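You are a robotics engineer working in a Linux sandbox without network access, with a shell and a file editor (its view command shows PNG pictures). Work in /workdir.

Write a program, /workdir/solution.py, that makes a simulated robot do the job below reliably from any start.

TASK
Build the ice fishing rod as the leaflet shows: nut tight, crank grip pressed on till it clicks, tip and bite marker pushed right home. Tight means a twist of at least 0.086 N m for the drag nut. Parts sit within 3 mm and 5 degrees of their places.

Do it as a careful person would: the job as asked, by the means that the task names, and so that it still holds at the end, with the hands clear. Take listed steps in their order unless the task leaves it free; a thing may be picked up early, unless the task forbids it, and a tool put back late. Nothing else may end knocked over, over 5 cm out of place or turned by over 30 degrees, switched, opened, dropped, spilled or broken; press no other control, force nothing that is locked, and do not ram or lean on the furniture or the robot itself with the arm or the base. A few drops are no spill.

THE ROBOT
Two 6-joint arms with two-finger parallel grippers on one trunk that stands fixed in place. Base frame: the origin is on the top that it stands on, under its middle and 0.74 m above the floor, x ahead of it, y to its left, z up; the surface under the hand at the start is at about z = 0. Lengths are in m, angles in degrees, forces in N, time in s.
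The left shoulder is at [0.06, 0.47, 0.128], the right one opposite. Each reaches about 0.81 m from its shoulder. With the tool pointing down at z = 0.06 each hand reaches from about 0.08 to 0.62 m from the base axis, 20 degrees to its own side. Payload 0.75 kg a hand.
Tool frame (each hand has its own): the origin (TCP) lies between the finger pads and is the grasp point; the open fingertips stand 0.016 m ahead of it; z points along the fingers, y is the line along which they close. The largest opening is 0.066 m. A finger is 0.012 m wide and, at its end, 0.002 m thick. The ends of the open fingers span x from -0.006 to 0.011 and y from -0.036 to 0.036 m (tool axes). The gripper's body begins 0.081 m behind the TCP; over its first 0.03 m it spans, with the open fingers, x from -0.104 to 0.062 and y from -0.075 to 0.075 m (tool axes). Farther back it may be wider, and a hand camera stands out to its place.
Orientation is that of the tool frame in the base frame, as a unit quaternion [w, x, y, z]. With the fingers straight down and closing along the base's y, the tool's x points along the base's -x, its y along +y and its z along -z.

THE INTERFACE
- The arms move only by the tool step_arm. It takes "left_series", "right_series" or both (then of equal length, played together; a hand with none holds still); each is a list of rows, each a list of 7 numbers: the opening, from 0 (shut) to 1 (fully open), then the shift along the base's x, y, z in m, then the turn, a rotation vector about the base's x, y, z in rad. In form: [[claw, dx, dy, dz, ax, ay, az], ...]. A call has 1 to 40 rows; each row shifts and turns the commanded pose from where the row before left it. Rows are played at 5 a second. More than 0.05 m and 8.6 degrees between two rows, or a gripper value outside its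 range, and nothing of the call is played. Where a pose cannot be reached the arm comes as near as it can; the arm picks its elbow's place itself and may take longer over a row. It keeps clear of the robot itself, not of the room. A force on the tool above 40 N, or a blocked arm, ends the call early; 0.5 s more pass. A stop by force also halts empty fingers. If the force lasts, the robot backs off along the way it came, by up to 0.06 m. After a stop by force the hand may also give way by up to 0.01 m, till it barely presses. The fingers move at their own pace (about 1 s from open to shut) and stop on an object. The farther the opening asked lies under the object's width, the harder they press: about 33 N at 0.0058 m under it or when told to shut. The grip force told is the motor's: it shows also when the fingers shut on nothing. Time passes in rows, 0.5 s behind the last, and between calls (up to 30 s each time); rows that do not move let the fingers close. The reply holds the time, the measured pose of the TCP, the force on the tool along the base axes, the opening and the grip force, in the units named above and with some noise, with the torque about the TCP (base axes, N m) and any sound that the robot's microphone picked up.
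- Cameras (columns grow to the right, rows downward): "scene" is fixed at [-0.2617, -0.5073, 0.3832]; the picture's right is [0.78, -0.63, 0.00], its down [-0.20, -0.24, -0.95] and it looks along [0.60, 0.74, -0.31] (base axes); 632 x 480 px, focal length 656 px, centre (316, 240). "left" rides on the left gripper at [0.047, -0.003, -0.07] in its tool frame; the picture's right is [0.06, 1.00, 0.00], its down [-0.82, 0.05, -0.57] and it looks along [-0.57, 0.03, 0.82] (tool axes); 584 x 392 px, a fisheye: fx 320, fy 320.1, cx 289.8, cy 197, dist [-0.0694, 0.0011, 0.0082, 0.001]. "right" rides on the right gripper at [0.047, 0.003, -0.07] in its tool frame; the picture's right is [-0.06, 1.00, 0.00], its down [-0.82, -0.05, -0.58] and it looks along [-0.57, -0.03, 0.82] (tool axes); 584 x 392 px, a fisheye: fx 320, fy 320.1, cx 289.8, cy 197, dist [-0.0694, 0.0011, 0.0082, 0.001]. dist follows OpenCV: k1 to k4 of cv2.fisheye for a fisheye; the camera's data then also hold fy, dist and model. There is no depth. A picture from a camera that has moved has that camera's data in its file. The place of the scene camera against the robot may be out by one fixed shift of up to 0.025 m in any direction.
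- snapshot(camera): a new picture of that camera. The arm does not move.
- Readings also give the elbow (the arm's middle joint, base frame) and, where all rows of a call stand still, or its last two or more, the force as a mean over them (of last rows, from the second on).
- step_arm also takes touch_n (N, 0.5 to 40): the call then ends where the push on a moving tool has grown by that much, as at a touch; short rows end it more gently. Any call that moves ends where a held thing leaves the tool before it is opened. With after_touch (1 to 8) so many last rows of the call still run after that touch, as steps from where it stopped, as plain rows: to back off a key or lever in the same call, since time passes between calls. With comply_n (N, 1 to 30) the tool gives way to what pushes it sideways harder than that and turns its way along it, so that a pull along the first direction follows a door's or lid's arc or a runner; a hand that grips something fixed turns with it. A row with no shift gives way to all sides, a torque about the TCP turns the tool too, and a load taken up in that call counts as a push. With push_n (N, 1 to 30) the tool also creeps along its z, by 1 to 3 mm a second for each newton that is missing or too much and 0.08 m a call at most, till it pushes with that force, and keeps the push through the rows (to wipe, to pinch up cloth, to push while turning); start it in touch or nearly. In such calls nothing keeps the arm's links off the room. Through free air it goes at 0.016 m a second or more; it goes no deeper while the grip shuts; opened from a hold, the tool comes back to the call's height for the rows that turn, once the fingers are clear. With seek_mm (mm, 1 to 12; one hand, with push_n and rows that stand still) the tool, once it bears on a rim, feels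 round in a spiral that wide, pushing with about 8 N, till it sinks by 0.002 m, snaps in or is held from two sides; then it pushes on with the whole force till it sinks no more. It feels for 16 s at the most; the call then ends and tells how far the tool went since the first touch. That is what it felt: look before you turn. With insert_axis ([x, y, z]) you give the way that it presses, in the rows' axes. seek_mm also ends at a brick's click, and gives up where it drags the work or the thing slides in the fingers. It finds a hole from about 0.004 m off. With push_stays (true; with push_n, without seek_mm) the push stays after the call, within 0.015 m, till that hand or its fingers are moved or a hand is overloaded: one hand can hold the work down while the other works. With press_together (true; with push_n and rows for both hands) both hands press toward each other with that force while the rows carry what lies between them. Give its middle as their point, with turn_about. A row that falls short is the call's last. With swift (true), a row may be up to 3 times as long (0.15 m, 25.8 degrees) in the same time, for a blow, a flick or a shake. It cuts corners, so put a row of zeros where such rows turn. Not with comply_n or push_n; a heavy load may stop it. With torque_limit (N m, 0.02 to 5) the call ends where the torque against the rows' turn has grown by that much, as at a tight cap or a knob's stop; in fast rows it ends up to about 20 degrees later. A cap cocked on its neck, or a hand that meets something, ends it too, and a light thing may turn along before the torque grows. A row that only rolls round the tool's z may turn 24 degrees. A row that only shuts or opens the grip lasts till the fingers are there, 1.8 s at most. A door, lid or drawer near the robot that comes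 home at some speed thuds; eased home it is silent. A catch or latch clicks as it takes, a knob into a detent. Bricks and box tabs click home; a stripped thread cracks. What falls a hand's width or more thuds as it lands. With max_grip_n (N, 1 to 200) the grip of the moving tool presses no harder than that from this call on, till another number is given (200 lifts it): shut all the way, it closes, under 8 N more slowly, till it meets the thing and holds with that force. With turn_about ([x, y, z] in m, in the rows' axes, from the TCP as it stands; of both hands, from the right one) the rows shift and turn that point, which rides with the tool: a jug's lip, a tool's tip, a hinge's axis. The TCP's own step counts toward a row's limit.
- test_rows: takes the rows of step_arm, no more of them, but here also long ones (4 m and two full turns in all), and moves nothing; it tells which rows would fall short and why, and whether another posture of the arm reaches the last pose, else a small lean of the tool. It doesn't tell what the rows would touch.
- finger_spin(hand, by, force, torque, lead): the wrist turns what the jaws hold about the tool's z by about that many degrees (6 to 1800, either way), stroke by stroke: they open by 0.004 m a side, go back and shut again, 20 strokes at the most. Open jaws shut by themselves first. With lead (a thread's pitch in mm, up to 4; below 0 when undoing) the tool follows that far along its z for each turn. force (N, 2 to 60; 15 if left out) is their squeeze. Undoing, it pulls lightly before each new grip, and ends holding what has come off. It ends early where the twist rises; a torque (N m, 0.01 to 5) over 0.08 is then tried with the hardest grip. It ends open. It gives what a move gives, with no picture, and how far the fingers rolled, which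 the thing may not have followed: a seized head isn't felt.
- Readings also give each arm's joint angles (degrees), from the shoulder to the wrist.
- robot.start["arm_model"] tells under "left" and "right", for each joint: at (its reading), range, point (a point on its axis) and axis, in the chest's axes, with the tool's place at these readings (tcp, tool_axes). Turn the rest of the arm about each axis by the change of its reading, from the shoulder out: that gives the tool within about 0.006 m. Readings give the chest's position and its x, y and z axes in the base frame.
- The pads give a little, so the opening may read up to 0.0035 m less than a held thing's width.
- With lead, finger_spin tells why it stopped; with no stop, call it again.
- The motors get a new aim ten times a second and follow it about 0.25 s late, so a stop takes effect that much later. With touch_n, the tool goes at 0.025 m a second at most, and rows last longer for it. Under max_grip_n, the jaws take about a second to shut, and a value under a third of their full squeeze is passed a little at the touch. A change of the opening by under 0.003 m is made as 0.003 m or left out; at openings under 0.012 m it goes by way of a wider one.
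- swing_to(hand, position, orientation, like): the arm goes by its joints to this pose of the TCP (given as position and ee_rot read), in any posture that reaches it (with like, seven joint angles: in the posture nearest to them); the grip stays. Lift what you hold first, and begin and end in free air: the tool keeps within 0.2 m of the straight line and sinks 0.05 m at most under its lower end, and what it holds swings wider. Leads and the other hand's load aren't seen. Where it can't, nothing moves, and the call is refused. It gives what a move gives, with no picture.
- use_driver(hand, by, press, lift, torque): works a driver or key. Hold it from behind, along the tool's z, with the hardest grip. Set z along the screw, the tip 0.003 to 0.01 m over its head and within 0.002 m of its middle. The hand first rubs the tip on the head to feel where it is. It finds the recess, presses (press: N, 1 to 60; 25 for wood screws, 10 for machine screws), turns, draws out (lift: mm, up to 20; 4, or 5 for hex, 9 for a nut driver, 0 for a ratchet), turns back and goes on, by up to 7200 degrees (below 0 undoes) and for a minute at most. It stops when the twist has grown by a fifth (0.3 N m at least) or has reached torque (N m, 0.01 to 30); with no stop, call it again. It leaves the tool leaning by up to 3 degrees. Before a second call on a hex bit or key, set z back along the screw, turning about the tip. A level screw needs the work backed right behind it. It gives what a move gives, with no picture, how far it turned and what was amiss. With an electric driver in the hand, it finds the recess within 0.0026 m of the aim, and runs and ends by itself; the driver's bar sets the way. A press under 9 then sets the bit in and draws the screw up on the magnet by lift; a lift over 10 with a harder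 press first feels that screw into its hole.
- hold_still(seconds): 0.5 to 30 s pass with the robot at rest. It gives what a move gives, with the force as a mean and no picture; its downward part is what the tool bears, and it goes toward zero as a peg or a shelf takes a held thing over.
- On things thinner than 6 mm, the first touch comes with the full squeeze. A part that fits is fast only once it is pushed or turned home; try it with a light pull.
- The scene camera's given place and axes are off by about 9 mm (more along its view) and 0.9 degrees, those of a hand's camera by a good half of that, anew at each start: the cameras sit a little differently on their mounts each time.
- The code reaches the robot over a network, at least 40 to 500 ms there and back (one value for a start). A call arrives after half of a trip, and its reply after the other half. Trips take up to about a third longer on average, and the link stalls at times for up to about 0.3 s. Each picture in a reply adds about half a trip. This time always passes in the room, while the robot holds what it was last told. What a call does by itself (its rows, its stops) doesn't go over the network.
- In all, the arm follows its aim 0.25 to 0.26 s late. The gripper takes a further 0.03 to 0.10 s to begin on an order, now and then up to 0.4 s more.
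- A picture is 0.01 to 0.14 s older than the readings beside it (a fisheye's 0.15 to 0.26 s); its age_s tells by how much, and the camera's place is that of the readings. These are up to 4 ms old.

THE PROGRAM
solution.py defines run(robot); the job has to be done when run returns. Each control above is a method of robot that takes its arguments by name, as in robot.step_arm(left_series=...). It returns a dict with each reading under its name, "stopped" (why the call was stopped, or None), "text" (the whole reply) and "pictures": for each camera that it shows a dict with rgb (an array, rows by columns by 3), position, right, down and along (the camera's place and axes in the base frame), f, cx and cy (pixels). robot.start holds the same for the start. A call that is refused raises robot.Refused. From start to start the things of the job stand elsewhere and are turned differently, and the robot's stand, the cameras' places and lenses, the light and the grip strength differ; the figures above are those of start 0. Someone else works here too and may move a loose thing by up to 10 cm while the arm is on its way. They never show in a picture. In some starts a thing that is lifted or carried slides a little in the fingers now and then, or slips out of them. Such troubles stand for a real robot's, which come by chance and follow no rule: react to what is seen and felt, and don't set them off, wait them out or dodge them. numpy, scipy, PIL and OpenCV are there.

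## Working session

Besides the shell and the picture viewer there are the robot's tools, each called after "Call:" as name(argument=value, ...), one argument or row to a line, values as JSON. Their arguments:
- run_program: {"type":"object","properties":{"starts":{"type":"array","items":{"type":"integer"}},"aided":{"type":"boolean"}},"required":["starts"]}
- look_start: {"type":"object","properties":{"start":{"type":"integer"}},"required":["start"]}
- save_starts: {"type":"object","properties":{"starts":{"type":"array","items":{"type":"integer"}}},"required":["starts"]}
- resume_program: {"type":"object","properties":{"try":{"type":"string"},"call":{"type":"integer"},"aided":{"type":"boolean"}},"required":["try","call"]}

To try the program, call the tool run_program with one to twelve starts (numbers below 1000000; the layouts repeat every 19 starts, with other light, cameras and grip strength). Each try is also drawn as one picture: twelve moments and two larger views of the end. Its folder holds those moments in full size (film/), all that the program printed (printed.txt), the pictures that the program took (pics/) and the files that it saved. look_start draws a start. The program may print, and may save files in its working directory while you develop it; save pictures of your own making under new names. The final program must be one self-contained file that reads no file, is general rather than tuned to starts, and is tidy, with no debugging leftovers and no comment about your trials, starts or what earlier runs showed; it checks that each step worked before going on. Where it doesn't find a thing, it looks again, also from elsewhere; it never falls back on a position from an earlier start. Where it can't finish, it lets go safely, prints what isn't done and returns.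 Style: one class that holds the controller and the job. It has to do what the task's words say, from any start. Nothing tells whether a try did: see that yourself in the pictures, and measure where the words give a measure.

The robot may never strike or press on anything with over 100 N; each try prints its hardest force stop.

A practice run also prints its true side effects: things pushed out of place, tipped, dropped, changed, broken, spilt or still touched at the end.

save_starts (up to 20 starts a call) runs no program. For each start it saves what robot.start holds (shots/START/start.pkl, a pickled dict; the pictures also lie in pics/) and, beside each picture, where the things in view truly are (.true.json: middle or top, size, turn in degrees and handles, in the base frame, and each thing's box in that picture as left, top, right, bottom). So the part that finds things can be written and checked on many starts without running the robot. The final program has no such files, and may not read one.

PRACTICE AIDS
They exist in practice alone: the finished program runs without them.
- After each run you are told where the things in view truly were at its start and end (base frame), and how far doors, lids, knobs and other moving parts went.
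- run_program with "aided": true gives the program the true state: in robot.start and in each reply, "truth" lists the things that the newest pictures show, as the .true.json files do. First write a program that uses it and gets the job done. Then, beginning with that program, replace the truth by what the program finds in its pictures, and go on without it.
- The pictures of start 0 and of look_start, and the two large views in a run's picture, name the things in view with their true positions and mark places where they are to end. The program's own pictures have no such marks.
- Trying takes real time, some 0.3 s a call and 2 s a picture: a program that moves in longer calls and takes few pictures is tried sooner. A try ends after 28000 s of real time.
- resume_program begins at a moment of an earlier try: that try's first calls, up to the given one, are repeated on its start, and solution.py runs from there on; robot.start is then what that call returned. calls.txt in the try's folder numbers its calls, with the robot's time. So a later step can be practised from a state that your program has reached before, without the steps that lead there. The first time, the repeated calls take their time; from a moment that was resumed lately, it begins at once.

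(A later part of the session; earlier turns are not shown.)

View /tmp/a.png

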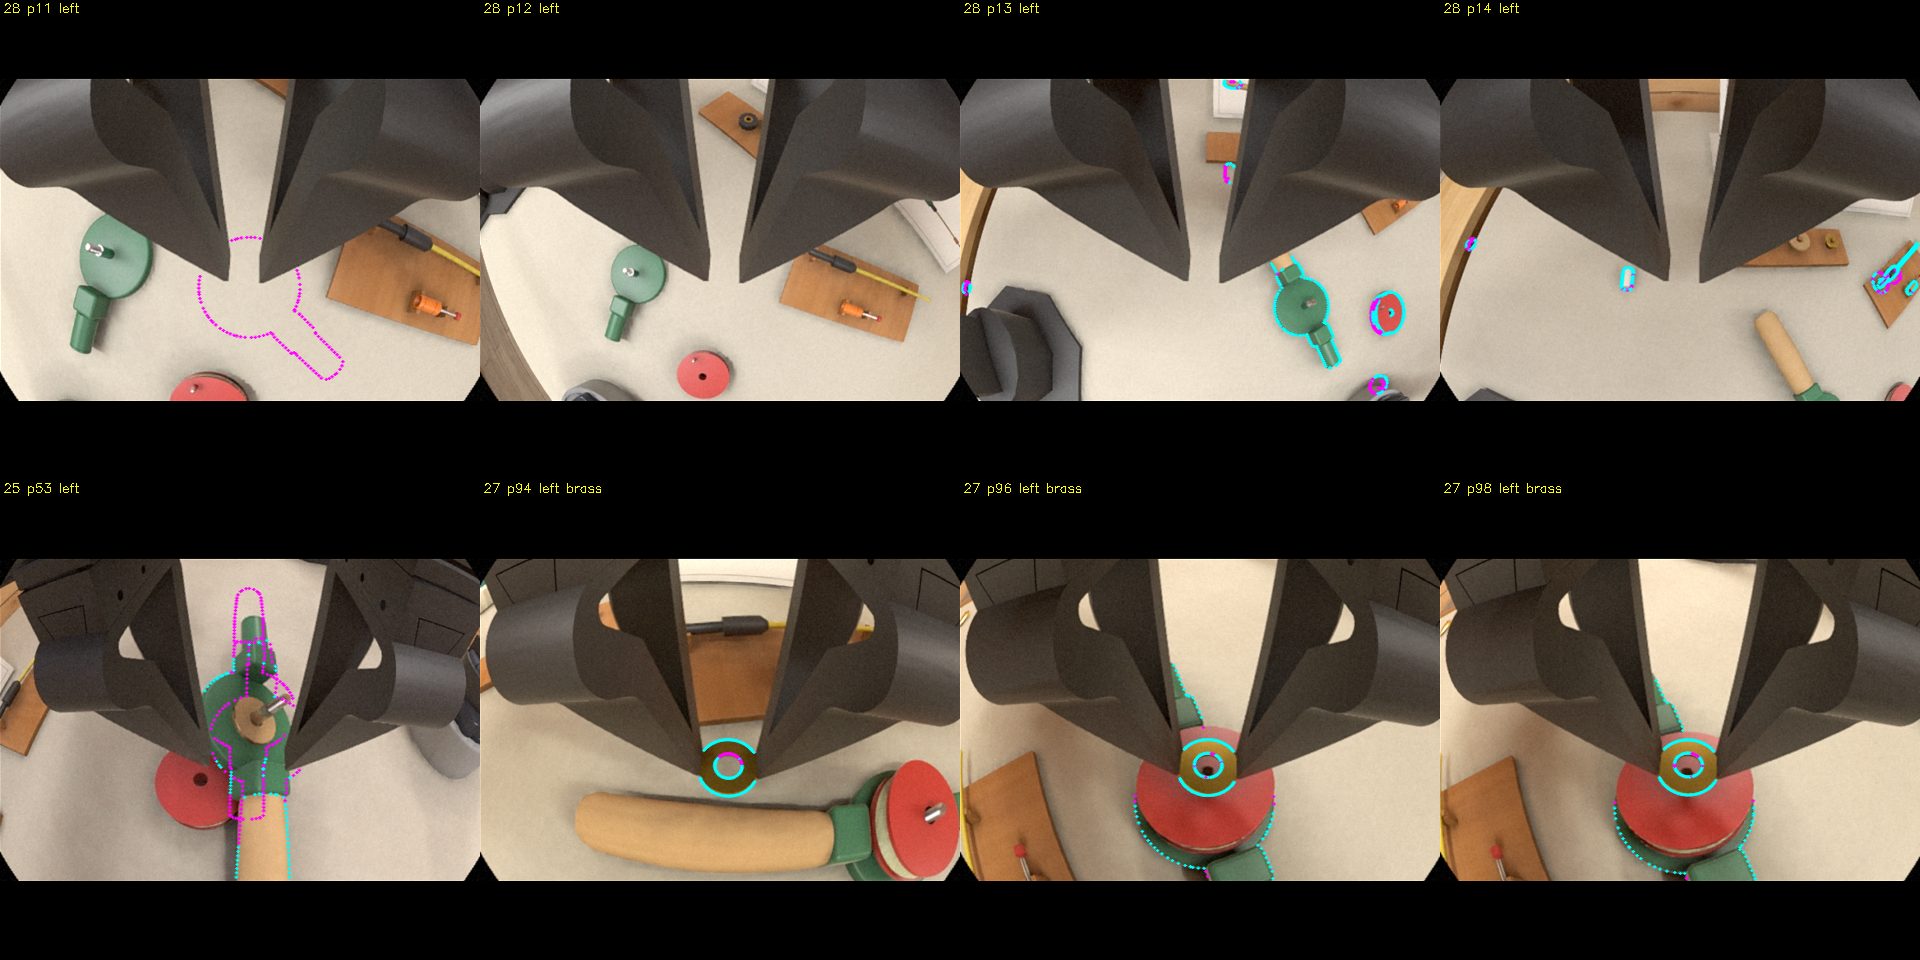

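```bash
cd /workdir && wc -l src/*.py && cat mk.sh && cat src/ctl.py
```

```text
   116 src/arm0.py
   408 src/ctl.py
   140 src/eng.py
    40 src/fing.py
   122 src/fit.py
    71 src/geo.py
   700 src/job.py
    58 src/kin.py
    13 src/pal.py
   227 src/parts.py
    87 src/wrap.py
  1982 total
#!/bin/bash
# mk.sh [experiment file]: builds solution.py
cd /workdir
cat src/geo.py src/eng.py src/pal.py src/fit.py src/fing.py src/kin.py src/parts.py src/ctl.py src/job.py > solution.py
if [ -n "$1" ]; then cat src/wrap.py "$1" >> solution.py; fi
python -m py_compile solution.py && wc -l solution.py


# ---------------------------------------------------------------- the controller and the job

TRAVEL_HEIGHT, TOO_TIGHT, ATTEMPTS = 0.1, -8 * MM, 6
FINGER_END, PAD_MIDDLE = 16 * MM, 3 * MM
NUT_HOME, STROKE = 26.4 * MM, 310 * DEG
LANE = np.array([(x, y, 0.014) for x in np.arange(0.09, 0.34, 0.01) for y in (-0.012, 0.012)])
SWEEP = lathe(None, [(60, 40), (105, 80), (125, 112), (400, 112)], sides=24)


class Mishap(Exception):
    """A step went wrong; the message says how."""


class RodBuilder:
    """Builds the rod with both arms, guided by the hands' cameras.

    One Kalman filter holds the errors of the joints' readings and the places of the loose parts. A part's frame is
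    relative to its carrier: the table (None), the hand that holds it, or the handle on which it is mounted.
    """

    def __init__(self, robot):
        self.robot, self.parts, self.view, self.clicked = robot, make_parts(), None, False
        self.handle, self.place_limit = self.parts['handle'], -np.inf
        self.left, self.right = self.arms = [self.make_arm(name, 12 * k) for k, name in enumerate(('left', 'right'))]
        for number, part in enumerate(self.parts.values()):
            part.slot = np.arange(6) + 24 + 6 * number
        self.errors = np.zeros(24)
        self.doubt = np.diag(np.r_[ZERO_SPREAD, SAG_SPREAD, ZERO_SPREAD, SAG_SPREAD, np.ones(6 * len(self.parts))] ** 2)
        self.read(robot.start)
        for arm in self.arms:
            self.rebase(arm)

    def make_arm(self, name, slot):
        start = self.robot.start
        shoulder = np.add(start['chest position'], start['arm_model'][name]['point'][1])
        return Record(name=name, shoulder=shoulder, zero=np.arange(6) + slot, sag=np.arange(6) + slot + 6, told=None,
                      drag=np.zeros(6), grip=OPENING, mount=None, holds=None, carrier=None, parked=False)

    # ------------------------------------------------------------ moving

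    def read(self, reply):
        """Take in the readings of a reply."""
        self.reply = reply
        self.clicked |= 'snap' in reply.get('heard', '') or 'click' in reply.get('heard', '')
        for arm in self.arms:
            rotation = Rotation.from_quat(np.roll(reply[arm.name + '_ee_rot'], -1)).as_matrix()
            told = backward(arm.shoulder, pose(rotation, reply[arm.name + '_position']))
            kept = 1.0 if arm.told is None else np.exp(-np.abs(told - arm.told).max() / (60 * DEG))
            self.errors[arm.sag] *= kept
            self.doubt[arm.sag] *= kept
            self.doubt[:, arm.sag] *= kept
            self.doubt[arm.sag, arm.sag] += (1 - kept ** 2) * SAG_SPREAD ** 2
            arm.told, arm.width = told, reply[arm.name + '_width']
        self.locate_arms()

    def locate_arms(self):
        for arm in self.arms:
            arm.joints = arm.told + self.errors[arm.zero] + self.errors[arm.sag]
            arm.frame = forward(arm.shoulder, arm.joints)
        if self.view:
            self.view.pose = self.view.arm.frame @ self.view.arm.mount

    def rebase(self, arm):
        """Count the commanded pose from the measured one, as the robot does after a stop."""
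        arm.aim, arm.lead = forward(arm.shoulder, arm.told), np.zeros(6)
        arm.lead_doubt = np.tile(np.diag([0.4 * DEG, 0.1 * DEG]) ** 2, (6, 1, 1))

    def command(self, aims, **options):
        """Play rows through the commanded poses, a list for each arm's name. Tell whether they ran to their end."""
        arms, rows = [arm for arm in self.arms if arm.name in aims], {name: [] for name in aims}
        for goals in zip(*(aims[arm.name] for arm in arms)):
            steps = np.array([difference(goal, arm.aim, np.zeros(3)) for arm, goal in zip(arms, goals)])
            count = int(np.max(np.linalg.norm(steps.reshape(-1, 2, 3), axis=2) / (0.048, 8.4 * DEG))) + 1
            for arm, goal, step in zip(arms, goals, steps):
                rows[arm.name] += [[float(arm.grip / OPENING), *(step / count).tolist()]] * count
                arm.aim = goal
        self.view = None
        for first in range(0, len(rows[arms[0].name]), 40):
            self.read(self.robot.step_arm(**{name + '_series': rows[name][first:first + 40] for name in rows}, **options))
            if self.reply['stopped'] or 'out of reach' in self.reply['text']:
                for arm in arms:
                    self.rebase(arm)
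                return False
        for arm in arms:
            arm.lead = backward(arm.shoulder, arm.aim) - arm.told
        return True

    def follow(self, arm, path, free=True):
        """Go through joint angles, each joint aimed ahead by its friction."""
        aims, start, last, lead, way = [], arm.told, arm.told, arm.lead, np.zeros(6)
        for joints in np.array(path) - (arm.joints - arm.told):
            moving = np.abs(joints - last) > np.where(np.sign(joints - last) == np.sign(lead), 0.02 * DEG, LEAST_RETURN)
            way, last = np.where(moving, np.sign(joints - last), way), np.where(moving, joints, last)
            lead = np.where(way != 0, way * (friction(joints) + arm.drag), lead)
            aims.append(forward(arm.shoulder, joints + lead))
        if self.command({arm.name: aims}):
            self.mend_aim(arm, way * (free and not self.bears(arm)), np.abs(arm.told - start))
        elif self.reply['stopped'] or np.abs(arm.told - last).max() > 5 * DEG:
            raise Mishap(self.reply['stopped'] or f'the {arm.name} hand cannot reach where it is to go')

    def mend_aim(self, arm, way, travel):
        """Learn from the joints that moved freely how their friction and the commanded pose have drifted."""
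        arm.lead_doubt += np.diag([0.012 * travel[:3].max() + 0.03 * DEG, 0.002 * travel[:3].max()]) ** 2
        excess = arm.lead - way * (friction(arm.told) + arm.drag)
        for joint in np.flatnonzero(way):
            slope, doubt = np.array([1, way[joint]]), arm.lead_doubt[joint]
            gain = doubt @ slope / (slope @ doubt @ slope + (0.07 * DEG + 0.005 * travel[joint]) ** 2)
            arm.lead[joint] -= gain[0] * excess[joint]
            arm.drag[joint] += gain[1] * excess[joint]
            arm.lead_doubt[joint] = doubt - np.outer(gain, slope @ doubt)
        arm.aim = forward(arm.shoulder, arm.told + arm.lead)

    def bears(self, arm):
        """Whether the hand presses down on something."""
        return self.reply[arm.name + '_force'][2] > 13

    def move(self, arm, goal, within=None, step=0.02, free=True):
        """Go straight to a tool pose, and creep on till it is reached within that much sideways."""
        arm.parked = False
        self.follow(arm, straight(arm.shoulder, arm.frame, goal, step), free)
        for leeway in np.linspace(1, 3, 12 if within else 0):
            miss = difference(goal, arm.frame, np.zeros(3))
            axis = self.where(arm.holds)[:3, 2] if arm.holds else UP
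            askew = np.linalg.norm(miss[3:]) > leeway * 0.6 * DEG
            if max(np.linalg.norm(np.cross(miss[:3], axis)), abs(miss[:3] @ axis) / 2) < leeway * within and not askew:
                break
            if self.bears(arm):
                goal = offset(z=0.5 * MM - miss[2]) @ goal
                miss[2] = 0.5 * MM
            slopes = jacobian(arm.shoulder, arm.joints, arm.frame[:3, 3])
            nudge = np.linalg.solve(slopes, miss) if askew else np.r_[np.linalg.solve(slopes[:3, :3], miss[:3]), 0, 0, 0]
            self.follow(arm, [arm.joints + nudge], free)

    def advance(self, arm, goal, way, step=2.5 * MM):
        """Creep along a line to a tool pose. Return how much of the way is left where the tool is held up."""
        stalls, left = 0, (goal - arm.frame)[:3, 3] @ way
        while left > 0.6 * MM and stalls < 2:
            self.move(arm, offset(*(-way * max(left - step, -0.5 * MM))) @ goal)
            before, left = left, (goal - arm.frame)[:3, 3] @ way
            stalls = stalls + 1 if before - left < 0.35 * step else 0
        return left

    def centre(self, arm):
        """Aim each joint at the middle of its friction, so that the arm stays put."""
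        self.command({arm.name: [forward(arm.shoulder, arm.told)]})

    def roll(self, arm, angle, step=8 * DEG, **options):
        """Turn the wrist alone to that angle. Tell whether it got there."""
        turns = np.linspace(0, angle - arm.joints[5], int(abs(angle - arm.joints[5]) / step) + 2)[1:]
        return self.command({arm.name: [arm.aim @ pose(rot_z(by)) for by in turns]}, **options)

    def pushing(self, arm, told, force):
        """The commanded pose that makes an arm with those joint readings push with about that force."""
        torques = force @ jacobian(arm.shoulder, arm.joints, arm.frame[:3, 3])[:3]
        return {arm.name: [forward(arm.shoulder, told + torques / STIFFNESS)]}

    def jaws(self, arm, width, force=200):
        arm.grip = float(np.clip(width, 0, OPENING))
        self.command({arm.name: [arm.aim]}, max_grip_n=force)

    def travel(self, arm, goal):
        """Go to a tool pose over the things on the table, turning the hand where it has room."""
        for other in self.arms:
            if other is not arm and not other.parked and not other.holds:
                self.park(other)
        self.fly(arm, goal)

    def park(self, arm):
        self.fly(arm, pointing((0.25, np.sign(arm.shoulder[1]) * 0.42, 0.24), np.pi))
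        arm.parked = True

    def fly(self, arm, goal):
        ends = [self.raised(arm, frame) for frame in (arm.frame, goal)]
        between = (ends[0][:3, 3] + ends[1][:3, 3]) / 2
        routes = [[]] + [[pose(end[:3, :3], (x, y, max(between[2], height))) for end in ends]
                         for height in (0.12, 0.2) for x, y in ((0.26, between[1]), (0.3, arm.shoulder[1] * 0.35))]
        shape, pieces, best = self.shape_of(arm), self.obstacles(arm), None
        for route in routes:
            stops = [ends[0], *route, ends[1]]
            path = [joints for leg in zip(stops, stops[1:]) for joints in straight(arm.shoulder, *leg, 0.04)]
            gap = min(self.room(forward(arm.shoulder, joints), shape, pieces) + min(slack(joints), 0) for joints in path)
            if best is None or gap > best[0] + 2 * MM:
                best = gap, path
            if gap > 2 * MM:
                break
        arm.parked = False
        self.follow(arm, straight(arm.shoulder, arm.frame, ends[0], 0.02) + best[1])
        if not np.allclose(goal, ends[1]):
            self.move(arm, goal)

    def raised(self, arm, frame):
        """The pose at the height for travel, drawn toward the shoulder where it would be out of reach."""
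        frame = offset(z=max(TRAVEL_HEIGHT - frame[2, 3], 0)) @ frame
        for _ in range(10):
            if backward(arm.shoulder, frame)[2] < JOINT_LOW[2]:
                frame = offset(*(5 * MM * unit(arm.shoulder - frame[:3, 3]) * (1, 1, 0))) @ frame
        return frame

    # ------------------------------------------------------------ room to move

    def where(self, thing):
        return thing.frame if thing.carrier is None else self.where(thing.carrier) @ thing.frame

    def known(self, thing):
        return thing is None or thing.frame is not None and self.known(thing.carrier)

    def rides_on(self, thing, carrier):
        return thing is not None and (thing is carrier or self.rides_on(thing.carrier, carrier))

    def pieces(self, *left_out):
        """The solids of all known parts but these and what they carry, with their frames."""
        return [(piece, self.where(part)) for part in self.parts.values() for piece in part.solids
                if self.known(part) and not any(self.rides_on(part, out) for out in left_out)]

    def fixtures(self):
        """The robot's feet, and the stands on which the washers and the tip were laid out."""
        found = [(POST, np.eye(4))] + [(FOOT, offset(*arm.shoulder[:2])) for arm in self.arms]
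        cork, brass, tip = (self.parts[name].home for name in ('cork', 'brass', 'tip'))
        if cork is not None and brass is not None:
            found.append((BOARD, pose(rot_z(heading((brass - cork)[:3, 3])), cork[:3, 3] * (1, 1, 0))))
        if tip is not None:
            found.append((TIP_REST, pose(rot_z(heading(tip[:3, 2])), tip[:3, 3] * (1, 1, 0))))
        return found

    def obstacles(self, arm, *left_out):
        other = self.right if arm is self.left else self.left
        hand = [(piece, other.frame) for piece in hand_shape(other.width).solids] if other.holds else []
        return self.pieces(arm, *left_out) + self.fixtures() + hand

    def shape_of(self, arm, width=None):
        """The points of a hand and of what it holds, with the room that they are to keep."""
        shape = hand_shape(arm.width if width is None else width)
        if arm.holds:
            shape.points = np.vstack([shape.points, carry(arm.holds.frame, arm.holds.skin)])
            shape.margins = np.r_[shape.margins, np.full(len(arm.holds.skin), MM)]
        return shape

    def room(self, tool, shape, pieces):
        """The room to spare at a tool pose: to things, to the table, and to the leaflet that leans behind the parts."""
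        points = carry(tool, shape.points)
        laid_out = [carry(part.home, part.middle)[0] for name, part in self.parts.items()
                    if part.home is not None and name in ('cork', 'brass', 'tip')]
        back = max([carry(tool, (0, 0, FINGER_END))[0], *laid_out]) + 0.035
        behind = np.where(points[:, 2] < 0.28, back + 0.33 * points[:, 2] - points[:, 0], 1)
        gap = min((points[:, 2] - shape.margins + 2 * MM).min(), (behind - shape.margins).min(), 0.03)
        return distance_to(pieces, points, shape.margins, gap) if gap > TOO_TIGHT else gap

    def ease(self, arm, tool, shape, pieces, rise=0.04):
        """What speaks against a tool pose that is approached from above; None where it cannot be taken."""
        joints = backward(arm.shoulder, tool)
        spare = min(slack(joints), slack(backward(arm.shoulder, offset(z=rise) @ tool)))
        if spare < 0:
            return None
        gap = self.room(tool, shape, pieces)
        if gap <= TOO_TIGHT:
            return None
        strain = max(0, 1 - spare / (20 * DEG)) + max(0, 2.5 - joints[2] / (20 * DEG)) + 0.1 * abs(joints[5])
        return strain + max(0, 1 - gap / (3 * MM)) + 8 * max(0, -gap / (3 * MM))

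    # ------------------------------------------------------------ seeing

    def look(self, arm):
        """Take a picture with a hand's camera."""
        self.read(self.robot.hold_still(seconds=0.5))
        picture = self.robot.snapshot(camera=arm.name)['pictures'][arm.name]
        if arm.mount is None:
            arm.mount = self.find_mount(arm, picture)
        self.view = view = make_view(picture, arm.frame @ arm.mount)
        view.arm = arm
        mask_fingers(view, arm.width, arm.frame)
        return view

    def find_mount(self, arm, picture):
        """Where the camera truly sits on the hand, from the open fingers in its picture."""
        axes = Rotation.from_matrix(np.array([picture[name] for name in ('right', 'down', 'along')]).T).as_matrix()
        given = inverse(forward(arm.shoulder, arm.told)) @ pose(axes, picture['position'])
        view, fingers = make_view(picture, given), Record(solids=finger_solids(arm.width, 'black'), middle=given[:3, 3])
        fits = [fit(view, fingers, offset(*(along * given[:3, 2])), np.eye(4), firm(7 * MM, 0.4 * DEG, 0.4 * DEG),
                    reaches=(35, 25, 12, 6, 3, 2, 2)) for along in (-0.012, 0, 0.012)]
        return inverse(max(fits, key=lambda found: found.score).frame) @ given

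    def link(self, part):
        """How the filter's errors show in a sighting of a part, and how such a sighting scatters."""
        arm, middle = self.view.arm, carry(self.where(part), part.middle)
        slopes, thing = np.zeros((6, len(self.doubt))), part
        while thing is not None and thing is not arm:
            lever = np.eye(6)
            lever[:3, 3:] = np.cross(middle - carry(self.where(thing), thing.middle), np.eye(3))
            axes = np.eye(3) if thing.carrier is None else self.where(thing.carrier)[:3, :3]
            slopes[:, thing.slot] = lever @ np.kron(np.eye(2), axes)
            thing = thing.carrier
        if thing is None:
            slopes[:, arm.zero] = slopes[:, arm.sag] = -jacobian(arm.shoulder, arm.joints, middle)
        sight = middle - self.view.pose[:3, 3]
        distance = np.linalg.norm(sight)
        depth = distance * (0.002 + 0.1 * MM / np.sqrt(part.area / np.pi) + 0.02 * distance)
        return slopes, np.linalg.inv(firm(0.002 * distance, (2.5 if part.lying else 0.8) * DEG, 0.8 * DEG, unit(sight), depth))

    def learn(self, part, found):
        """Correct the filter by a fit; a part that is far from where it was expected is taken to have moved."""
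        for anew in (part.frame is None, True):
            if anew and part.carrier is None:
                self.set_down(part, found.frame, 0.05, 1.0)
            elif anew:
                self.loosen(part, *(((4, 0.3, 4), (3, 15, 3)) if part.carrier is self.view.arm else ((5, 5, 5), (10, 10, 10))))
            slopes, scatter = self.link(part)
            spread = slopes @ self.doubt @ slopes.T + scatter
            weigh = np.linalg.inv(np.eye(6) + found.information @ spread)
            pull = weigh @ (found.information @ difference(found.frame, self.where(part), part.middle) + found.pull)
            found.surprise = pull @ spread @ pull
            if anew or found.surprise < 25:
                break
        step = self.doubt @ slopes.T @ pull
        self.doubt -= self.doubt @ slopes.T @ weigh @ found.information @ slopes @ self.doubt
        self.doubt = (self.doubt + self.doubt.T) / 2
        self.errors += step[:24]
        for other in self.parts.values():
            if other.frame is not None:
                other.frame = change(other.frame, step[other.slot], carry(other.frame, other.middle))
                other.home = other.home if other.touched else other.frame
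        self.locate_arms()

    def attach(self, part, carrier, frame, shifts, turns):
        """Take a part to be on a carrier at that frame, within shifts (mm) and turns (degrees) in the carrier's axes."""
        part.carrier, part.frame = carrier, frame if carrier is None else inverse(self.where(carrier)) @ frame
        self.doubt[part.slot] = 0
        self.doubt[:, part.slot] = 0
        self.doubt[part.slot, part.slot] = np.r_[np.multiply(shifts, MM), np.multiply(turns, DEG)] ** 2

    def set_down(self, part, frame, shift, spin):
        """Take a part to rest level about there, not known better than by that shift and spin."""
        levels = part.levels if part.touched else part.levels[:part.laid_out]
        frame = resting(part, np.r_[carry(frame, part.middle)[:2], levels.mean()], yaw_of(part, frame))
        self.attach(part, None, frame, (shift / MM, shift / MM, 0.4 + 0.7 * np.ptp(levels) / MM), (part.tilt, part.tilt, spin / DEG))

    def loosen(self, part, shifts, turns):
        """Allow for a part's having been nudged."""
        self.doubt[part.slot, part.slot] += np.r_[np.multiply(shifts, MM), np.multiply(turns, DEG)] ** 2

    def hiders(self, part, frame):
        """The solids of other parts that stand high enough to hide a part at that frame."""
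        foot = carry(frame, part.skin)[:, 2].min()
        return [(piece, place) for piece, place in self.pieces()
                if not any(piece is own for own in part.solids) and carry(place, piece.points)[:, 2].max() > foot + 2 * MM]

    def track(self, part):
        """Find a part near where it is expected in the last picture. Tell whether it was there."""
        view, expected = self.view, self.where(part)
        others = self.hiders(part, expected)
        slopes, scatter = self.link(part)
        spread = slopes @ self.doubt @ slopes.T + scatter + np.diag([1.5 * MM] * 3 + [1 * DEG] * 3) ** 2
        distance = np.linalg.norm(carry(expected, part.middle) - view.pose[:3, 3])
        span = np.clip(3 * np.sqrt(spread[0, 0] + spread[1, 1]) / distance * view.focal[0], 12, 45)
        found = fit_near(view, part, expected, 2 * spread, span, others, view.arm.frame[:3, 1] if part.carrier is view.arm else None)
        if found.score < (0.5 if part.carrier is None else 0.4):
            return False
        self.learn(part, found)
        if part.colour == 'white' and part.carrier is None and wrong_way_round(view, part.frame):
            part.frame = part.frame @ pose(rot_x(np.pi), (0, 0, CRANK_LENGTH))
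        return True

    def search(self, part, least=0.0):
        """Find a loose part anywhere in the last picture. Tell whether it was found."""
        fits = [fit_resting(self.view, part, guess, 12) for guess in blob_guesses(self.view, part)]
        fits = [found for found in fits if found.merit > max(part.least, least) and not self.taken(part, found.frame)]
        if fits:
            found = max(fits, key=lambda found: found.merit)
            part.frame, part.merit = None, found.merit
            self.learn(part, found)
            self.track(part)
        return bool(fits)

    def taken(self, part, frame):
        """Whether a place cannot be this part's: off the work area, inside another part, or twice found empty."""
        middle = carry(frame, part.middle)
        inside = distance_to(self.pieces(part), middle[None]) < 0
        empty = sum(np.linalg.norm(middle - spot) < 0.015 for spot in part.missed) > 1
        return inside or empty or not (-0.05 < middle[0] < 0.65 and abs(middle[1]) < 0.62)

    def survey(self, wanted):
        """Look over the table from above till these parts are found."""
        for x, y, yaw, lean in SURVEY_POSES:
            arm = self.left if y > 0 else self.right
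            self.travel(arm, pointing((x, y, 0.22), yaw * DEG, lean * DEG))
            self.look(arm)
            for part in self.parts.values():
                if part.carrier is None and not (part.frame is not None and self.track(part)):
                    self.search(part, 0.0 if part.frame is None else part.merit + 0.05)
            if all(part.frame is not None for part in wanted):
                return
        for part in wanted:
            part.missed = []
        raise Mishap('not found: ' + ', '.join(part.title for part in wanted if part.frame is None))

    def find(self, arm, part):
        """Look at a part that is expected below the hand; else look for it from higher up, then from elsewhere."""
        self.look(arm)
        if self.track(part) or self.search(part):
            return
        part.missed.append(carry(part.frame, part.middle))
        self.travel(arm, self.raised(arm, offset(z=0.22 - arm.frame[2, 3]) @ arm.frame))
        self.look(arm)
        if not self.search(part):
            part.frame = None
            self.survey([part])
        part.missed = [spot for spot in part.missed if part is not self.handle]
```

```bash
cd /workdir && sed -n 1,420p src/job.py
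```

```text
    # ------------------------------------------------------------ picking up

    def lies_flat(self, part):
        """Whether a part is a washer that is off its peg."""
        return len(part.levels) == 3 and carry(part.frame, part.middle)[2] < part.levels[:2].mean()

    def grasps(self, part):
        """Tool poses that would grip a loose part, each with what speaks against it, the plainest first."""
        found, frame = [], part.frame
        if part is self.handle:
            spot, depth, yaws, sides = (-41 * MM, 0, 12 * MM), FINGER_END, yaw_of(part, frame) + np.array([0, np.pi]), [0]
        elif part.lying:
            spot, depth = part.grip_spot, part.grip_depth
            yaws = yaw_of(part, frame) + np.array([0, np.pi] if part is self.parts['crank'] else [0])
            sides = [0, 10, -10, 20, -20, 30, -30]
        else:
            spot, depth, yaws, sides = part.grip_spot, part.grip_depth, SPINS, [0]
            depth = FINGER_END - spot[2] if self.lies_flat(part) else depth
        for yaw in yaws:
            for lean in (0, 8, -8, 16, -16, 24, -24) if part is not self.parts['nut'] else (0,):
                for side in sides:
                    tool = pointing(carry(frame, spot), yaw, lean * DEG, side * DEG) @ offset(-part.grip_aside, 0, -depth)
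                    found.append((abs(lean) / 12 + abs(side) / 25 + part.lying * abs(yaw - yaws[0]) / 4, tool))
        return sorted(found, key=lambda entry: entry[0])

    def plan_grasp(self, part, arms, grasps, suits=lambda arm, hold: 0):
        """The best arm and tool pose among the grasps; suits tells what speaks against a hold, or None."""
        best, shape = None, hand_shape(min(part.width + 14 * MM, OPENING))
        for arm in arms:
            pieces = self.obstacles(arm, part)
            for cost, tool in grasps:
                if best and cost > best[0]:
                    break
                strain = self.ease(arm, tool, shape, pieces)
                if strain is not None:
                    cost += strain + 0.15 * np.linalg.norm(turn_vector(tool[:3, :3] @ arm.frame[:3, :3].T)) + 0.3 * arm.parked
                    later = suits(arm, inverse(tool) @ part.frame) if not best or cost < best[0] else None
                    if later is not None and (not best or cost + later < best[0]):
                        best = cost + later, arm, tool
        if best is None:
            raise Mishap(f'no grasp for the {part.title} is within reach')
        return best[1:]

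    def strayed(self, part, frame, limit):
        """Whether a part has turned out to be elsewhere than at that frame, or to point another way."""
        miss = difference(part.frame, frame, part.middle)
        return np.linalg.norm(miss[:3]) > limit or np.linalg.norm(miss[3:]) > 25 * DEG

    def approach(self, part, plan):
        """Bring open fingers round a part, by a plan that gives an arm and a tool pose. Return the arm."""
        if part.frame is None:
            self.survey([part])
        for _ in range(6):
            arm, tool = plan()
            above = tool @ offset(z=-0.05) if tool[2, 2] < -0.8 else pointing(tool[:3, 3], heading(tool[:3, 0]))
            self.travel(arm, self.raised(arm, above))
            hold = inverse(tool) @ part.frame
            self.find(arm, part)
            if self.view.arm is not arm or self.strayed(part, tool @ hold, 0.025):
                continue
            again, tool = plan()
            if again is not arm:
                continue
            hold = inverse(tool) @ part.frame
            arm.grip = min(part.width + 14 * MM, OPENING)
            (self.move if tool[:3, 0] @ arm.frame[:3, 0] > 0.8 else self.travel)(arm, tool @ offset(z=-0.035))
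            self.look(arm)
            if not self.track(part) or self.strayed(part, tool @ hold, 0.015):
                continue
            tool = part.frame @ inverse(hold)
            self.move(arm, tool @ offset(z=-part.grip_above), within=MM)
            self.look(arm)
            self.track(part)
            if self.strayed(part, tool @ hold, 0.006):
                continue
            tool = part.frame @ inverse(hold)
            if self.lies_flat(part):
                self.move(arm, offset(z=2 * MM) @ tool, within=0.6 * MM)
                self.advance(arm, offset(z=-2 * MM) @ tool, -UP, 1.5 * MM)
            else:
                self.move(arm, tool, within=0.6 * MM, step=0.006)
            return arm
        raise Mishap(f'the {part.title} did not stay where it was seen')

    def has(self, arm, part):
        """Whether the shut fingers stand as far apart as that part would keep them."""
        return abs(arm.width - part.width + 2 * MM) < 4 * MM

    def grip(self, arm, part):
        self.jaws(arm, 0)
        part.touched, part.missed = True, []
        if not self.has(arm, part):
            raise Mishap(f'the fingers did not close on the {part.title}')
        arm.holds, part.hitches = part, 0
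        self.attach(part, arm, self.where(part), (1, 0.4, 1), (1.5, 3, 2))
        part.frame[1, 3] -= carry(part.frame, part.grip_spot)[1]

    def pick(self, part, plan):
        """Pick a loose part up, unless a hand has it already, and see how it lies in the hand. Return the arm."""
        if part.carrier is not None:
            return part.carrier
        arm = self.approach(part, plan)
        self.grip(arm, part)
        self.move(arm, offset(z=0.03) @ arm.frame, step=0.008)
        if not self.has(arm, part):
            raise Mishap(f'the {part.title} has slipped out')
        self.look(arm)
        self.track(part)
        return arm

    def put_down(self, arm, place):
        """Lay the held part down at that frame."""
        part, tool = arm.holds, place @ inverse(arm.holds.frame)
        tool = offset(z=max(-carry(tool, (0, 0, FINGER_END))[2], 0)) @ tool
        self.travel(arm, offset(z=0.03) @ tool)
        self.move(arm, offset(z=-0.7 * MM) @ tool, step=0.006, free=False)
        self.set_down(part, self.where(part), 4 * MM, 4 * DEG)
        self.let_go(arm, rise=0.05)
        self.find(arm, part)

    def free_spots(self, arm, part):
        """Spots on the table within an arm's easy reach, each with the room round it."""
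        pieces, side = self.obstacles(arm, part), np.sign(arm.shoulder[1])
        spots = [np.array([x, side * y + 0.03 * (1 - side), part.levels.min()])
                 for x in (0.13, 0.18, 0.23, 0.28) for y in (0.08, 0.14, 0.2, 0.26, 0.32)]
        return [(spot, gap) for spot in spots for gap in [distance_to(pieces, spot[None], limit=0.06)] if gap > 0.03]

    def put_aside(self, arm):
        """Lay the held part down wherever there is room for it."""
        part, options = arm.holds, []
        shape, pieces = self.shape_of(arm, arm.width + 8 * MM), self.obstacles(arm, part)
        for spot, gap in self.free_spots(arm, part):
            for yaw in SPINS[::3]:
                place = resting(part, spot, yaw)
                tool = offset(z=2 * MM) @ place @ inverse(part.frame)
                strain = self.ease(arm, tool, shape, pieces)
                if strain is not None:
                    options.append((strain - gap / 0.02 + abs(wrap(yaw + 90 * DEG)) * 0.2, place))
        if not options:
            raise Mishap(f'there is no room to lay the {part.title} down')
        self.put_down(arm, min(options, key=lambda entry: entry[0])[1])

    def let_go(self, arm, room=8 * MM, rise=0.03):
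        """Open the fingers and draw them back."""
        self.jaws(arm, arm.width + room)
        arm.holds = None
        self.move(arm, arm.frame @ offset(z=-rise), step=0.01)

    # ------------------------------------------------------------ the handle's place

    def rate_place(self, frame, things, fixtures, least_gap=0.008):
        """What speaks against a frame of the handle: both hands are to reach it, and the whole rod needs room."""
        (x, y), yaw = frame[:2, 3], yaw_of(self.handle, frame)
        reach = max(np.hypot(*((x, y) - arm.shoulder[:2])) for arm in self.arms)
        gap = min(distance_to(things, carry(frame, self.handle.skin[::3]), limit=0.025), distance_to(fixtures, carry(frame, LANE)))
        cost = np.hypot(x - 0.22, y) / 0.05 + max(reach - 0.53, 0) / 0.01 + abs(wrap(yaw + 90 * DEG)) / (25 * DEG) - gap / 0.006
        return cost if gap > least_gap else cost + 20

    def lay_out_handle(self, handle):
        """Put the handle where the rod can be built, unless it lies about as well already."""
        if handle.frame is None:
            self.survey([handle])
        fixtures = self.fixtures()
        things = self.pieces(handle) + fixtures
        if handle.carrier is None and self.rate_place(handle.frame, things, fixtures, 0) < self.place_limit:
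            return
        places = [pose(rot_z(yaw * DEG), (x, y, 0)) for x in np.arange(0.18, 0.31, 0.015)
                  for y in np.arange(-0.06, 0.1, 0.015) for yaw in range(-110, -69, 10)]
        cost, place = min(((self.rate_place(frame, things, fixtures), frame) for frame in places), key=lambda entry: entry[0])
        shape = hand_shape(handle.width + 8 * MM)

        def suits(arm, hold):
            return self.ease(arm, place @ inverse(hold), shape, self.obstacles(arm, handle))

        if handle.carrier or self.rate_place(handle.frame, things, fixtures) > cost + 0.7:
            self.put_down(self.pick(handle, lambda: self.plan_grasp(handle, self.arms, self.grasps(handle), suits)), place)
        self.place_limit = cost + 3

    # ------------------------------------------------------------ fitting a part

    def plan_spin(self, arm, hold, target, width, spins=SPINS):
        """The best turn about its own axis for a held part to reach a target: the cost and the tool pose, or None."""
        shape, pieces, best = hand_shape(width), self.obstacles(arm, arm.holds), None
        for spin in spins:
            tool = target @ pose(rot_z(spin)) @ inverse(hold)
            strain = self.ease(arm, tool, shape, pieces) if tool[2, 2] < -0.5 else None
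            if strain is not None and (best is None or strain + 3 * (1 + tool[2, 2]) < best[0]):
                best = strain + 3 * (1 + tool[2, 2]), tool
        return best

    def place_of(self, part):
        return self.where(part.base) @ part.seat

    def plan_fetch(self, part, grasps, arms):
        """The best arm and grasp that let a part reach its place."""
        def suits(arm, hold):
            best = self.plan_spin(arm, hold, self.place_of(part), part.width + 6 * MM, SPINS[::2])
            return best and best[0]

        return self.plan_grasp(part, arms, grasps(part), suits)

    def fetch(self, part, grasps, arms):
        return self.pick(part, lambda: self.plan_fetch(part, grasps, arms))

    def before_mouth(self, arm, back):
        """The tool pose that holds a part so far before its mouth."""
        part = arm.holds
        best = self.plan_spin(arm, part.frame, self.place_of(part), part.width + 6 * MM)
        if best is None:
            raise Mishap(f'the {part.title} cannot be brought to its place as it is held')
        return offset(*((part.depth + back) * self.place_of(part)[:3, 2])) @ best[1]

    def tool_for(self, arm, target):
        """The tool pose that brings the held part's end and axis to the target, with the least turn."""
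        held = self.where(arm.holds)
        return pose(swing(held[:3, 2], target[:3, 2]) @ held[:3, :3], target[:3, 3]) @ inverse(arm.holds.frame)

    def mouth_of(self, part, lift):
        """The frame of a part's mouth. The thin tip's height is taken from the table, on which the rod lies level."""
        mouth = self.where(part.base) @ part.mouth
        return offset(z=ROD_AXIS[2, 3] + lift - mouth[2, 3]) @ mouth if part.base.lying else mouth

    def line_up(self, arm, lift):
        """Bring the held part to just before its mouth, by sight of both."""
        part, base = arm.holds, arm.holds.base
        for _ in range(4):
            self.look(arm)
            if not self.track(part):
                raise Mishap(f'the {part.title} is not seen in the hand')
            if not any([self.track(thing) for thing in (base.carrier, base) if thing is not None]):
                raise Mishap(f'the {base.title} is not where it was')
            goal = self.tool_for(arm, self.mouth_of(part, lift) @ offset(z=3 * MM))
            miss = np.linalg.norm(difference(goal, arm.frame, part.frame[:3, 3])[:3])
            self.move(arm, goal, 0.5 * MM, step=0.01)
            if miss < 3 * MM:
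                return

    def shake(self, arm, way, size):
        """Rub to and fro across the way in, keeping the push."""
        across = unit(np.cross(way, arm.frame[:3, 3] - arm.shoulder))
        for side in (across, np.cross(way, across)):
            shifts = [offset(*(side * size * share)) for share in (0.5, 1, 0.5, 0, -0.5, -1, -0.5, 0)]
            self.follow(arm, [backward(arm.shoulder, shift @ arm.frame) for shift in shifts], free=False)

    def enter(self, arm, short, lift):
        """Try to bring the held part to that much short of its seat. Tell whether it has gone in.

        Where it catches it is rubbed about, but not on the springy tip, which would only follow.
        """
        part = arm.holds
        self.line_up(arm, lift)
        mouth = self.mouth_of(part, lift)
        goal, way = self.tool_for(arm, mouth @ offset(z=short - part.depth)), -mouth[:3, 2]
        try:
            for size in (0,) if part.base.lying else (0, 2 * MM, 2.5 * MM, 3 * MM):
                if size:
                    self.shake(arm, way, size)
                left = self.advance(arm, goal, way)
                print('   feed', part.title, 'left', round(left / MM, 1), 'at', (inverse(mouth) @ self.where(part))[:3, 3] / MM, self.reply[arm.name + '_force'])
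                if left < part.spare:
                    return True
        except Mishap:
            if 'left the tool' in self.reply['text']:
                raise
        return False

    def feed(self, arm, short=0.0, finish=lambda part: True):
        """Feed the held part in at its mouth and finish the joint; where that fails, draw it back and try again."""
        part = arm.holds
        for lift in (0, -1.5, 1.5, 0, -3, 3) if part.base.lying else (0, 0, 0):
            if self.enter(arm, short, lift * MM) and finish(part):
                return
            self.back_out(arm)
        raise Mishap(f'the {part.title} does not go on')

    def back_out(self, arm):
        """Draw the held part back along its axis till it is clear of its mouth."""
        mouth = self.where(arm.holds.base) @ arm.holds.mouth
        inside = (mouth - self.where(arm.holds))[:3, 3] @ mouth[:3, 2]
        self.move(arm, offset(*(mouth[:3, 2] * (inside + 8 * MM))) @ arm.frame, step=0.005, free=False)
        self.loosen(self.handle, (2, 2, 0), (0, 0, 2))
        self.loosen(arm.holds, (1, 0, 1), (0, 3, 0))

    def leave_on(self, arm):
        """Let go of the held part at its seat."""
        part = arm.holds
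        spin = rot_z(heading((inverse(self.place_of(part)) @ self.where(part))[:3, 0]))
        self.let_go(arm, 6 * MM, 0.02)
        self.attach(part, part.base, self.place_of(part) @ pose(spin), (1, 1, 1), (2, 2, 2))
        self.loosen(self.handle, (2, 2, 0), (0, 0, 2))

    def easiest(self, arm, tools, width, *left_out):
        """Those of the tool poses that the arm can take with its fingers that far apart, the easiest first."""
        shape, pieces = self.shape_of(arm, width), self.obstacles(arm, *left_out)
        rated = [(strain + 0.1 * np.linalg.norm(turn_vector(tool[:3, :3] @ arm.frame[:3, :3].T)), tool)
                 for tool in tools for strain in [self.ease(arm, tool, shape, pieces)] if strain is not None]
        if not rated:
            raise Mishap(f'the {arm.name} hand has no room where it is to go')
        return [tool for _, tool in sorted(rated, key=lambda entry: entry[0])]

    def view_poses(self, arm, spot, height=0.075):
        """Tool poses from which the camera looks straight down on a spot, from different sides."""
        tools, chosen = [pointing((0, 0, height), yaw, -25 * DEG) for yaw in SPINS], []
        for tool in self.easiest(arm, [offset(*(spot - (tool @ arm.mount)[:3, 3])[:2]) @ tool for tool in tools], OPENING):
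            if all(tool[:3, 1] @ other[:3, 1] < 0.3 for other in chosen):
                chosen.append(tool)
        return chosen

    def sight_on_base(self, part):
        """Look in the last picture for a part anywhere between its seat and its mouth. Tell whether it is there."""
        others, fits = self.hiders(part, self.place_of(part)), []
        spread = np.linalg.inv(firm(1.5 * MM, 3 * DEG, 3 * DEG, self.place_of(part)[:3, 2], 3 * MM))
        spin = np.eye(3) if part.carrier is not part.base else rot_z(heading((inverse(part.seat) @ part.frame)[:3, 0]))
        for share in (0, 0.27, 0.54, 0.8):
            guess = self.place_of(part) @ pose(spin, (0, 0, share * part.depth))
            found = fit_near(self.view, part, guess, spread, 12, others)
            *aside, found.out = (inverse(self.place_of(part)) @ found.frame)[:3, 3]
            if found.score > 0.55 and np.hypot(*aside) < 4 * MM and found.out > -5 * MM:
                fits.append(found)
        if not fits:
            return False
        found = max(fits, key=lambda found: found.score)
        frame, play = (found.frame, 3) if found.out > 2 * MM else (self.place_of(part) @ pose(spin), 1)
        self.attach(part, part.base, frame, np.abs(part.seat[:3, :3]) @ (1.5, 1.5, play), (2, 2, 2))
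        return self.track(part)

    def mounted(self, part):
        """Whether a part that has left the hand is on its base; if not, it counts as loose again."""
        if not part.touched or any(part.carrier is arm for arm in self.arms):
            return False
        arm = self.right if part.base.lying or part.seat[0, 3] > 0.03 or self.left.parked else self.left
        arm.grip = OPENING
        for tool in self.view_poses(arm, carry(self.place_of(part), part.middle))[:2]:
            self.travel(arm, tool)
            self.look(arm)
            if self.track(part.base) and self.sight_on_base(part):
                return True
        if part.carrier is not None:
            self.set_down(part, self.where(part), 0.03, 1.0)
        return False

    # ------------------------------------------------------------ the reel

    def slip_on(self, part):
        """Put a washer, the spool or the nut on the spindle."""
        if not self.mounted(part):
            arm = self.fetch(part, self.grasps, self.arms)
            self.travel(arm, self.before_mouth(arm, 0.02))
            self.loosen(self.handle, (2, 2, 0), (0, 0, 2))
            self.feed(arm, max(FINGER_END - part.frame[2, 3], 0) + 0.5 * MM)
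            self.leave_on(arm)
            self.find(arm, self.handle)
            if not self.track(part):
                raise Mishap(f'the {part.title} is not seen on the spindle')
        if part is not self.parts['nut']:
            self.settle(part)

    def settle(self, part):
        """Nudge a part off the spindle's shoulder, where it hangs unless it is centred."""
        handle, arm = self.handle, self.view.arm
        for tries in range(6):
            aside, height = part.frame[:2, 3], part.frame[2, 3]
            if height < part.seat[2, 3] + 4 * MM and (height < SHOULDER - 6 * MM or np.linalg.norm(aside) < (0.55 + 0.1 * tries) * MM):
                return
            level = (0, 0, height if height > SHOULDER + 3 * MM else max(part.seat[2, 3], SHOULDER - 1.1 * MM))
            tools = [handle.frame @ pointing(level, heading(aside) + side * 90 * DEG) for side in (-1, 1)]
            arm.grip = min(part.width + 6 * MM, OPENING)
            hold = inverse(handle.frame) @ self.easiest(arm, [tool @ offset(-PAD_MIDDLE, 0, -FINGER_END) for tool in tools], arm.grip, handle)[0]
            self.move(arm, offset(z=0.02) @ handle.frame @ hold, MM)
            self.find(arm, handle)
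            self.move(arm, offset(z=4 * MM) @ handle.frame @ hold, 0.5 * MM)
            self.advance(arm, handle.frame @ hold, -UP)
            self.jaws(arm, 0, 6)
            self.let_go(arm, 6 * MM, 0.02)
            self.loosen(handle, (1, 1, 0), (0, 0, 1))
            self.find(arm, handle)
            if not self.sight_on_base(part):
                raise Mishap(f'the {part.title} is not seen on the spindle')
        raise Mishap(f'the {part.title} does not slide down the spindle')

    def hold_handle(self):
        """Take the cork in the left hand, leaning away from the spindle so that the right hand has room."""
        handle, arm = self.handle, self.left
        shape, best = hand_shape(44 * MM), None
        pieces = self.obstacles(arm, handle) + [(SWEEP, handle.frame)]
        for turned in (0, np.pi):
            for lean in range(0, 50, 5):
                tool = handle.frame @ pointing((-128 * MM, 0, 13.6 * MM), turned, -lean * DEG * np.cos(turned))
                tool = tool @ offset(-PAD_MIDDLE, 0, -11 * MM)
                strain = self.ease(arm, tool, shape, pieces)
                if strain is not None and (best is None or strain + lean / 90 < best[0]):
                    best = strain + lean / 90, inverse(handle.frame) @ tool
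        if best is None:
            raise Mishap('the handle cannot be held')
        arm.grip = 46 * MM
        self.travel(arm, offset(z=0.045) @ handle.frame @ best[1])
        self.find(arm, handle)
        self.move(arm, offset(z=0.02) @ handle.frame @ best[1], within=MM)
        self.move(arm, handle.frame @ best[1], within=0.7 * MM, step=0.006)
        self.jaws(arm, 0)
        if abs(arm.width - 26 * MM) > 4 * MM:
            raise Mishap('the fingers did not close on the cork')
        arm.holds = handle
        self.centre(arm)
        self.loosen(handle, (1.5, 1.5, 0.3), (0.3, 0.3, 2))

    def release_handle(self):
        self.let_go(self.left, 16 * MM, 0.04)
        self.set_down(self.handle, self.handle.frame, 3 * MM, 2 * DEG)

    def round_nut(self, height=0.0):
        """The right hand's pose at the beginning of a stroke, with the fingertips just over the spool's pin."""
        joints = backward(self.right.shoulder, pointing(carry(self.handle.frame, (0, 0, 34.5 * MM + FINGER_END + height)), 0))
        return forward(self.right.shoulder, np.r_[joints[:5], -STROKE / 2])

    def twist(self, arm):
        """The torque against a tightening turn, as a mean of some readings."""
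        readings = [self.reply[arm.name + '_torque'][2]]
        for _ in range(2):
```

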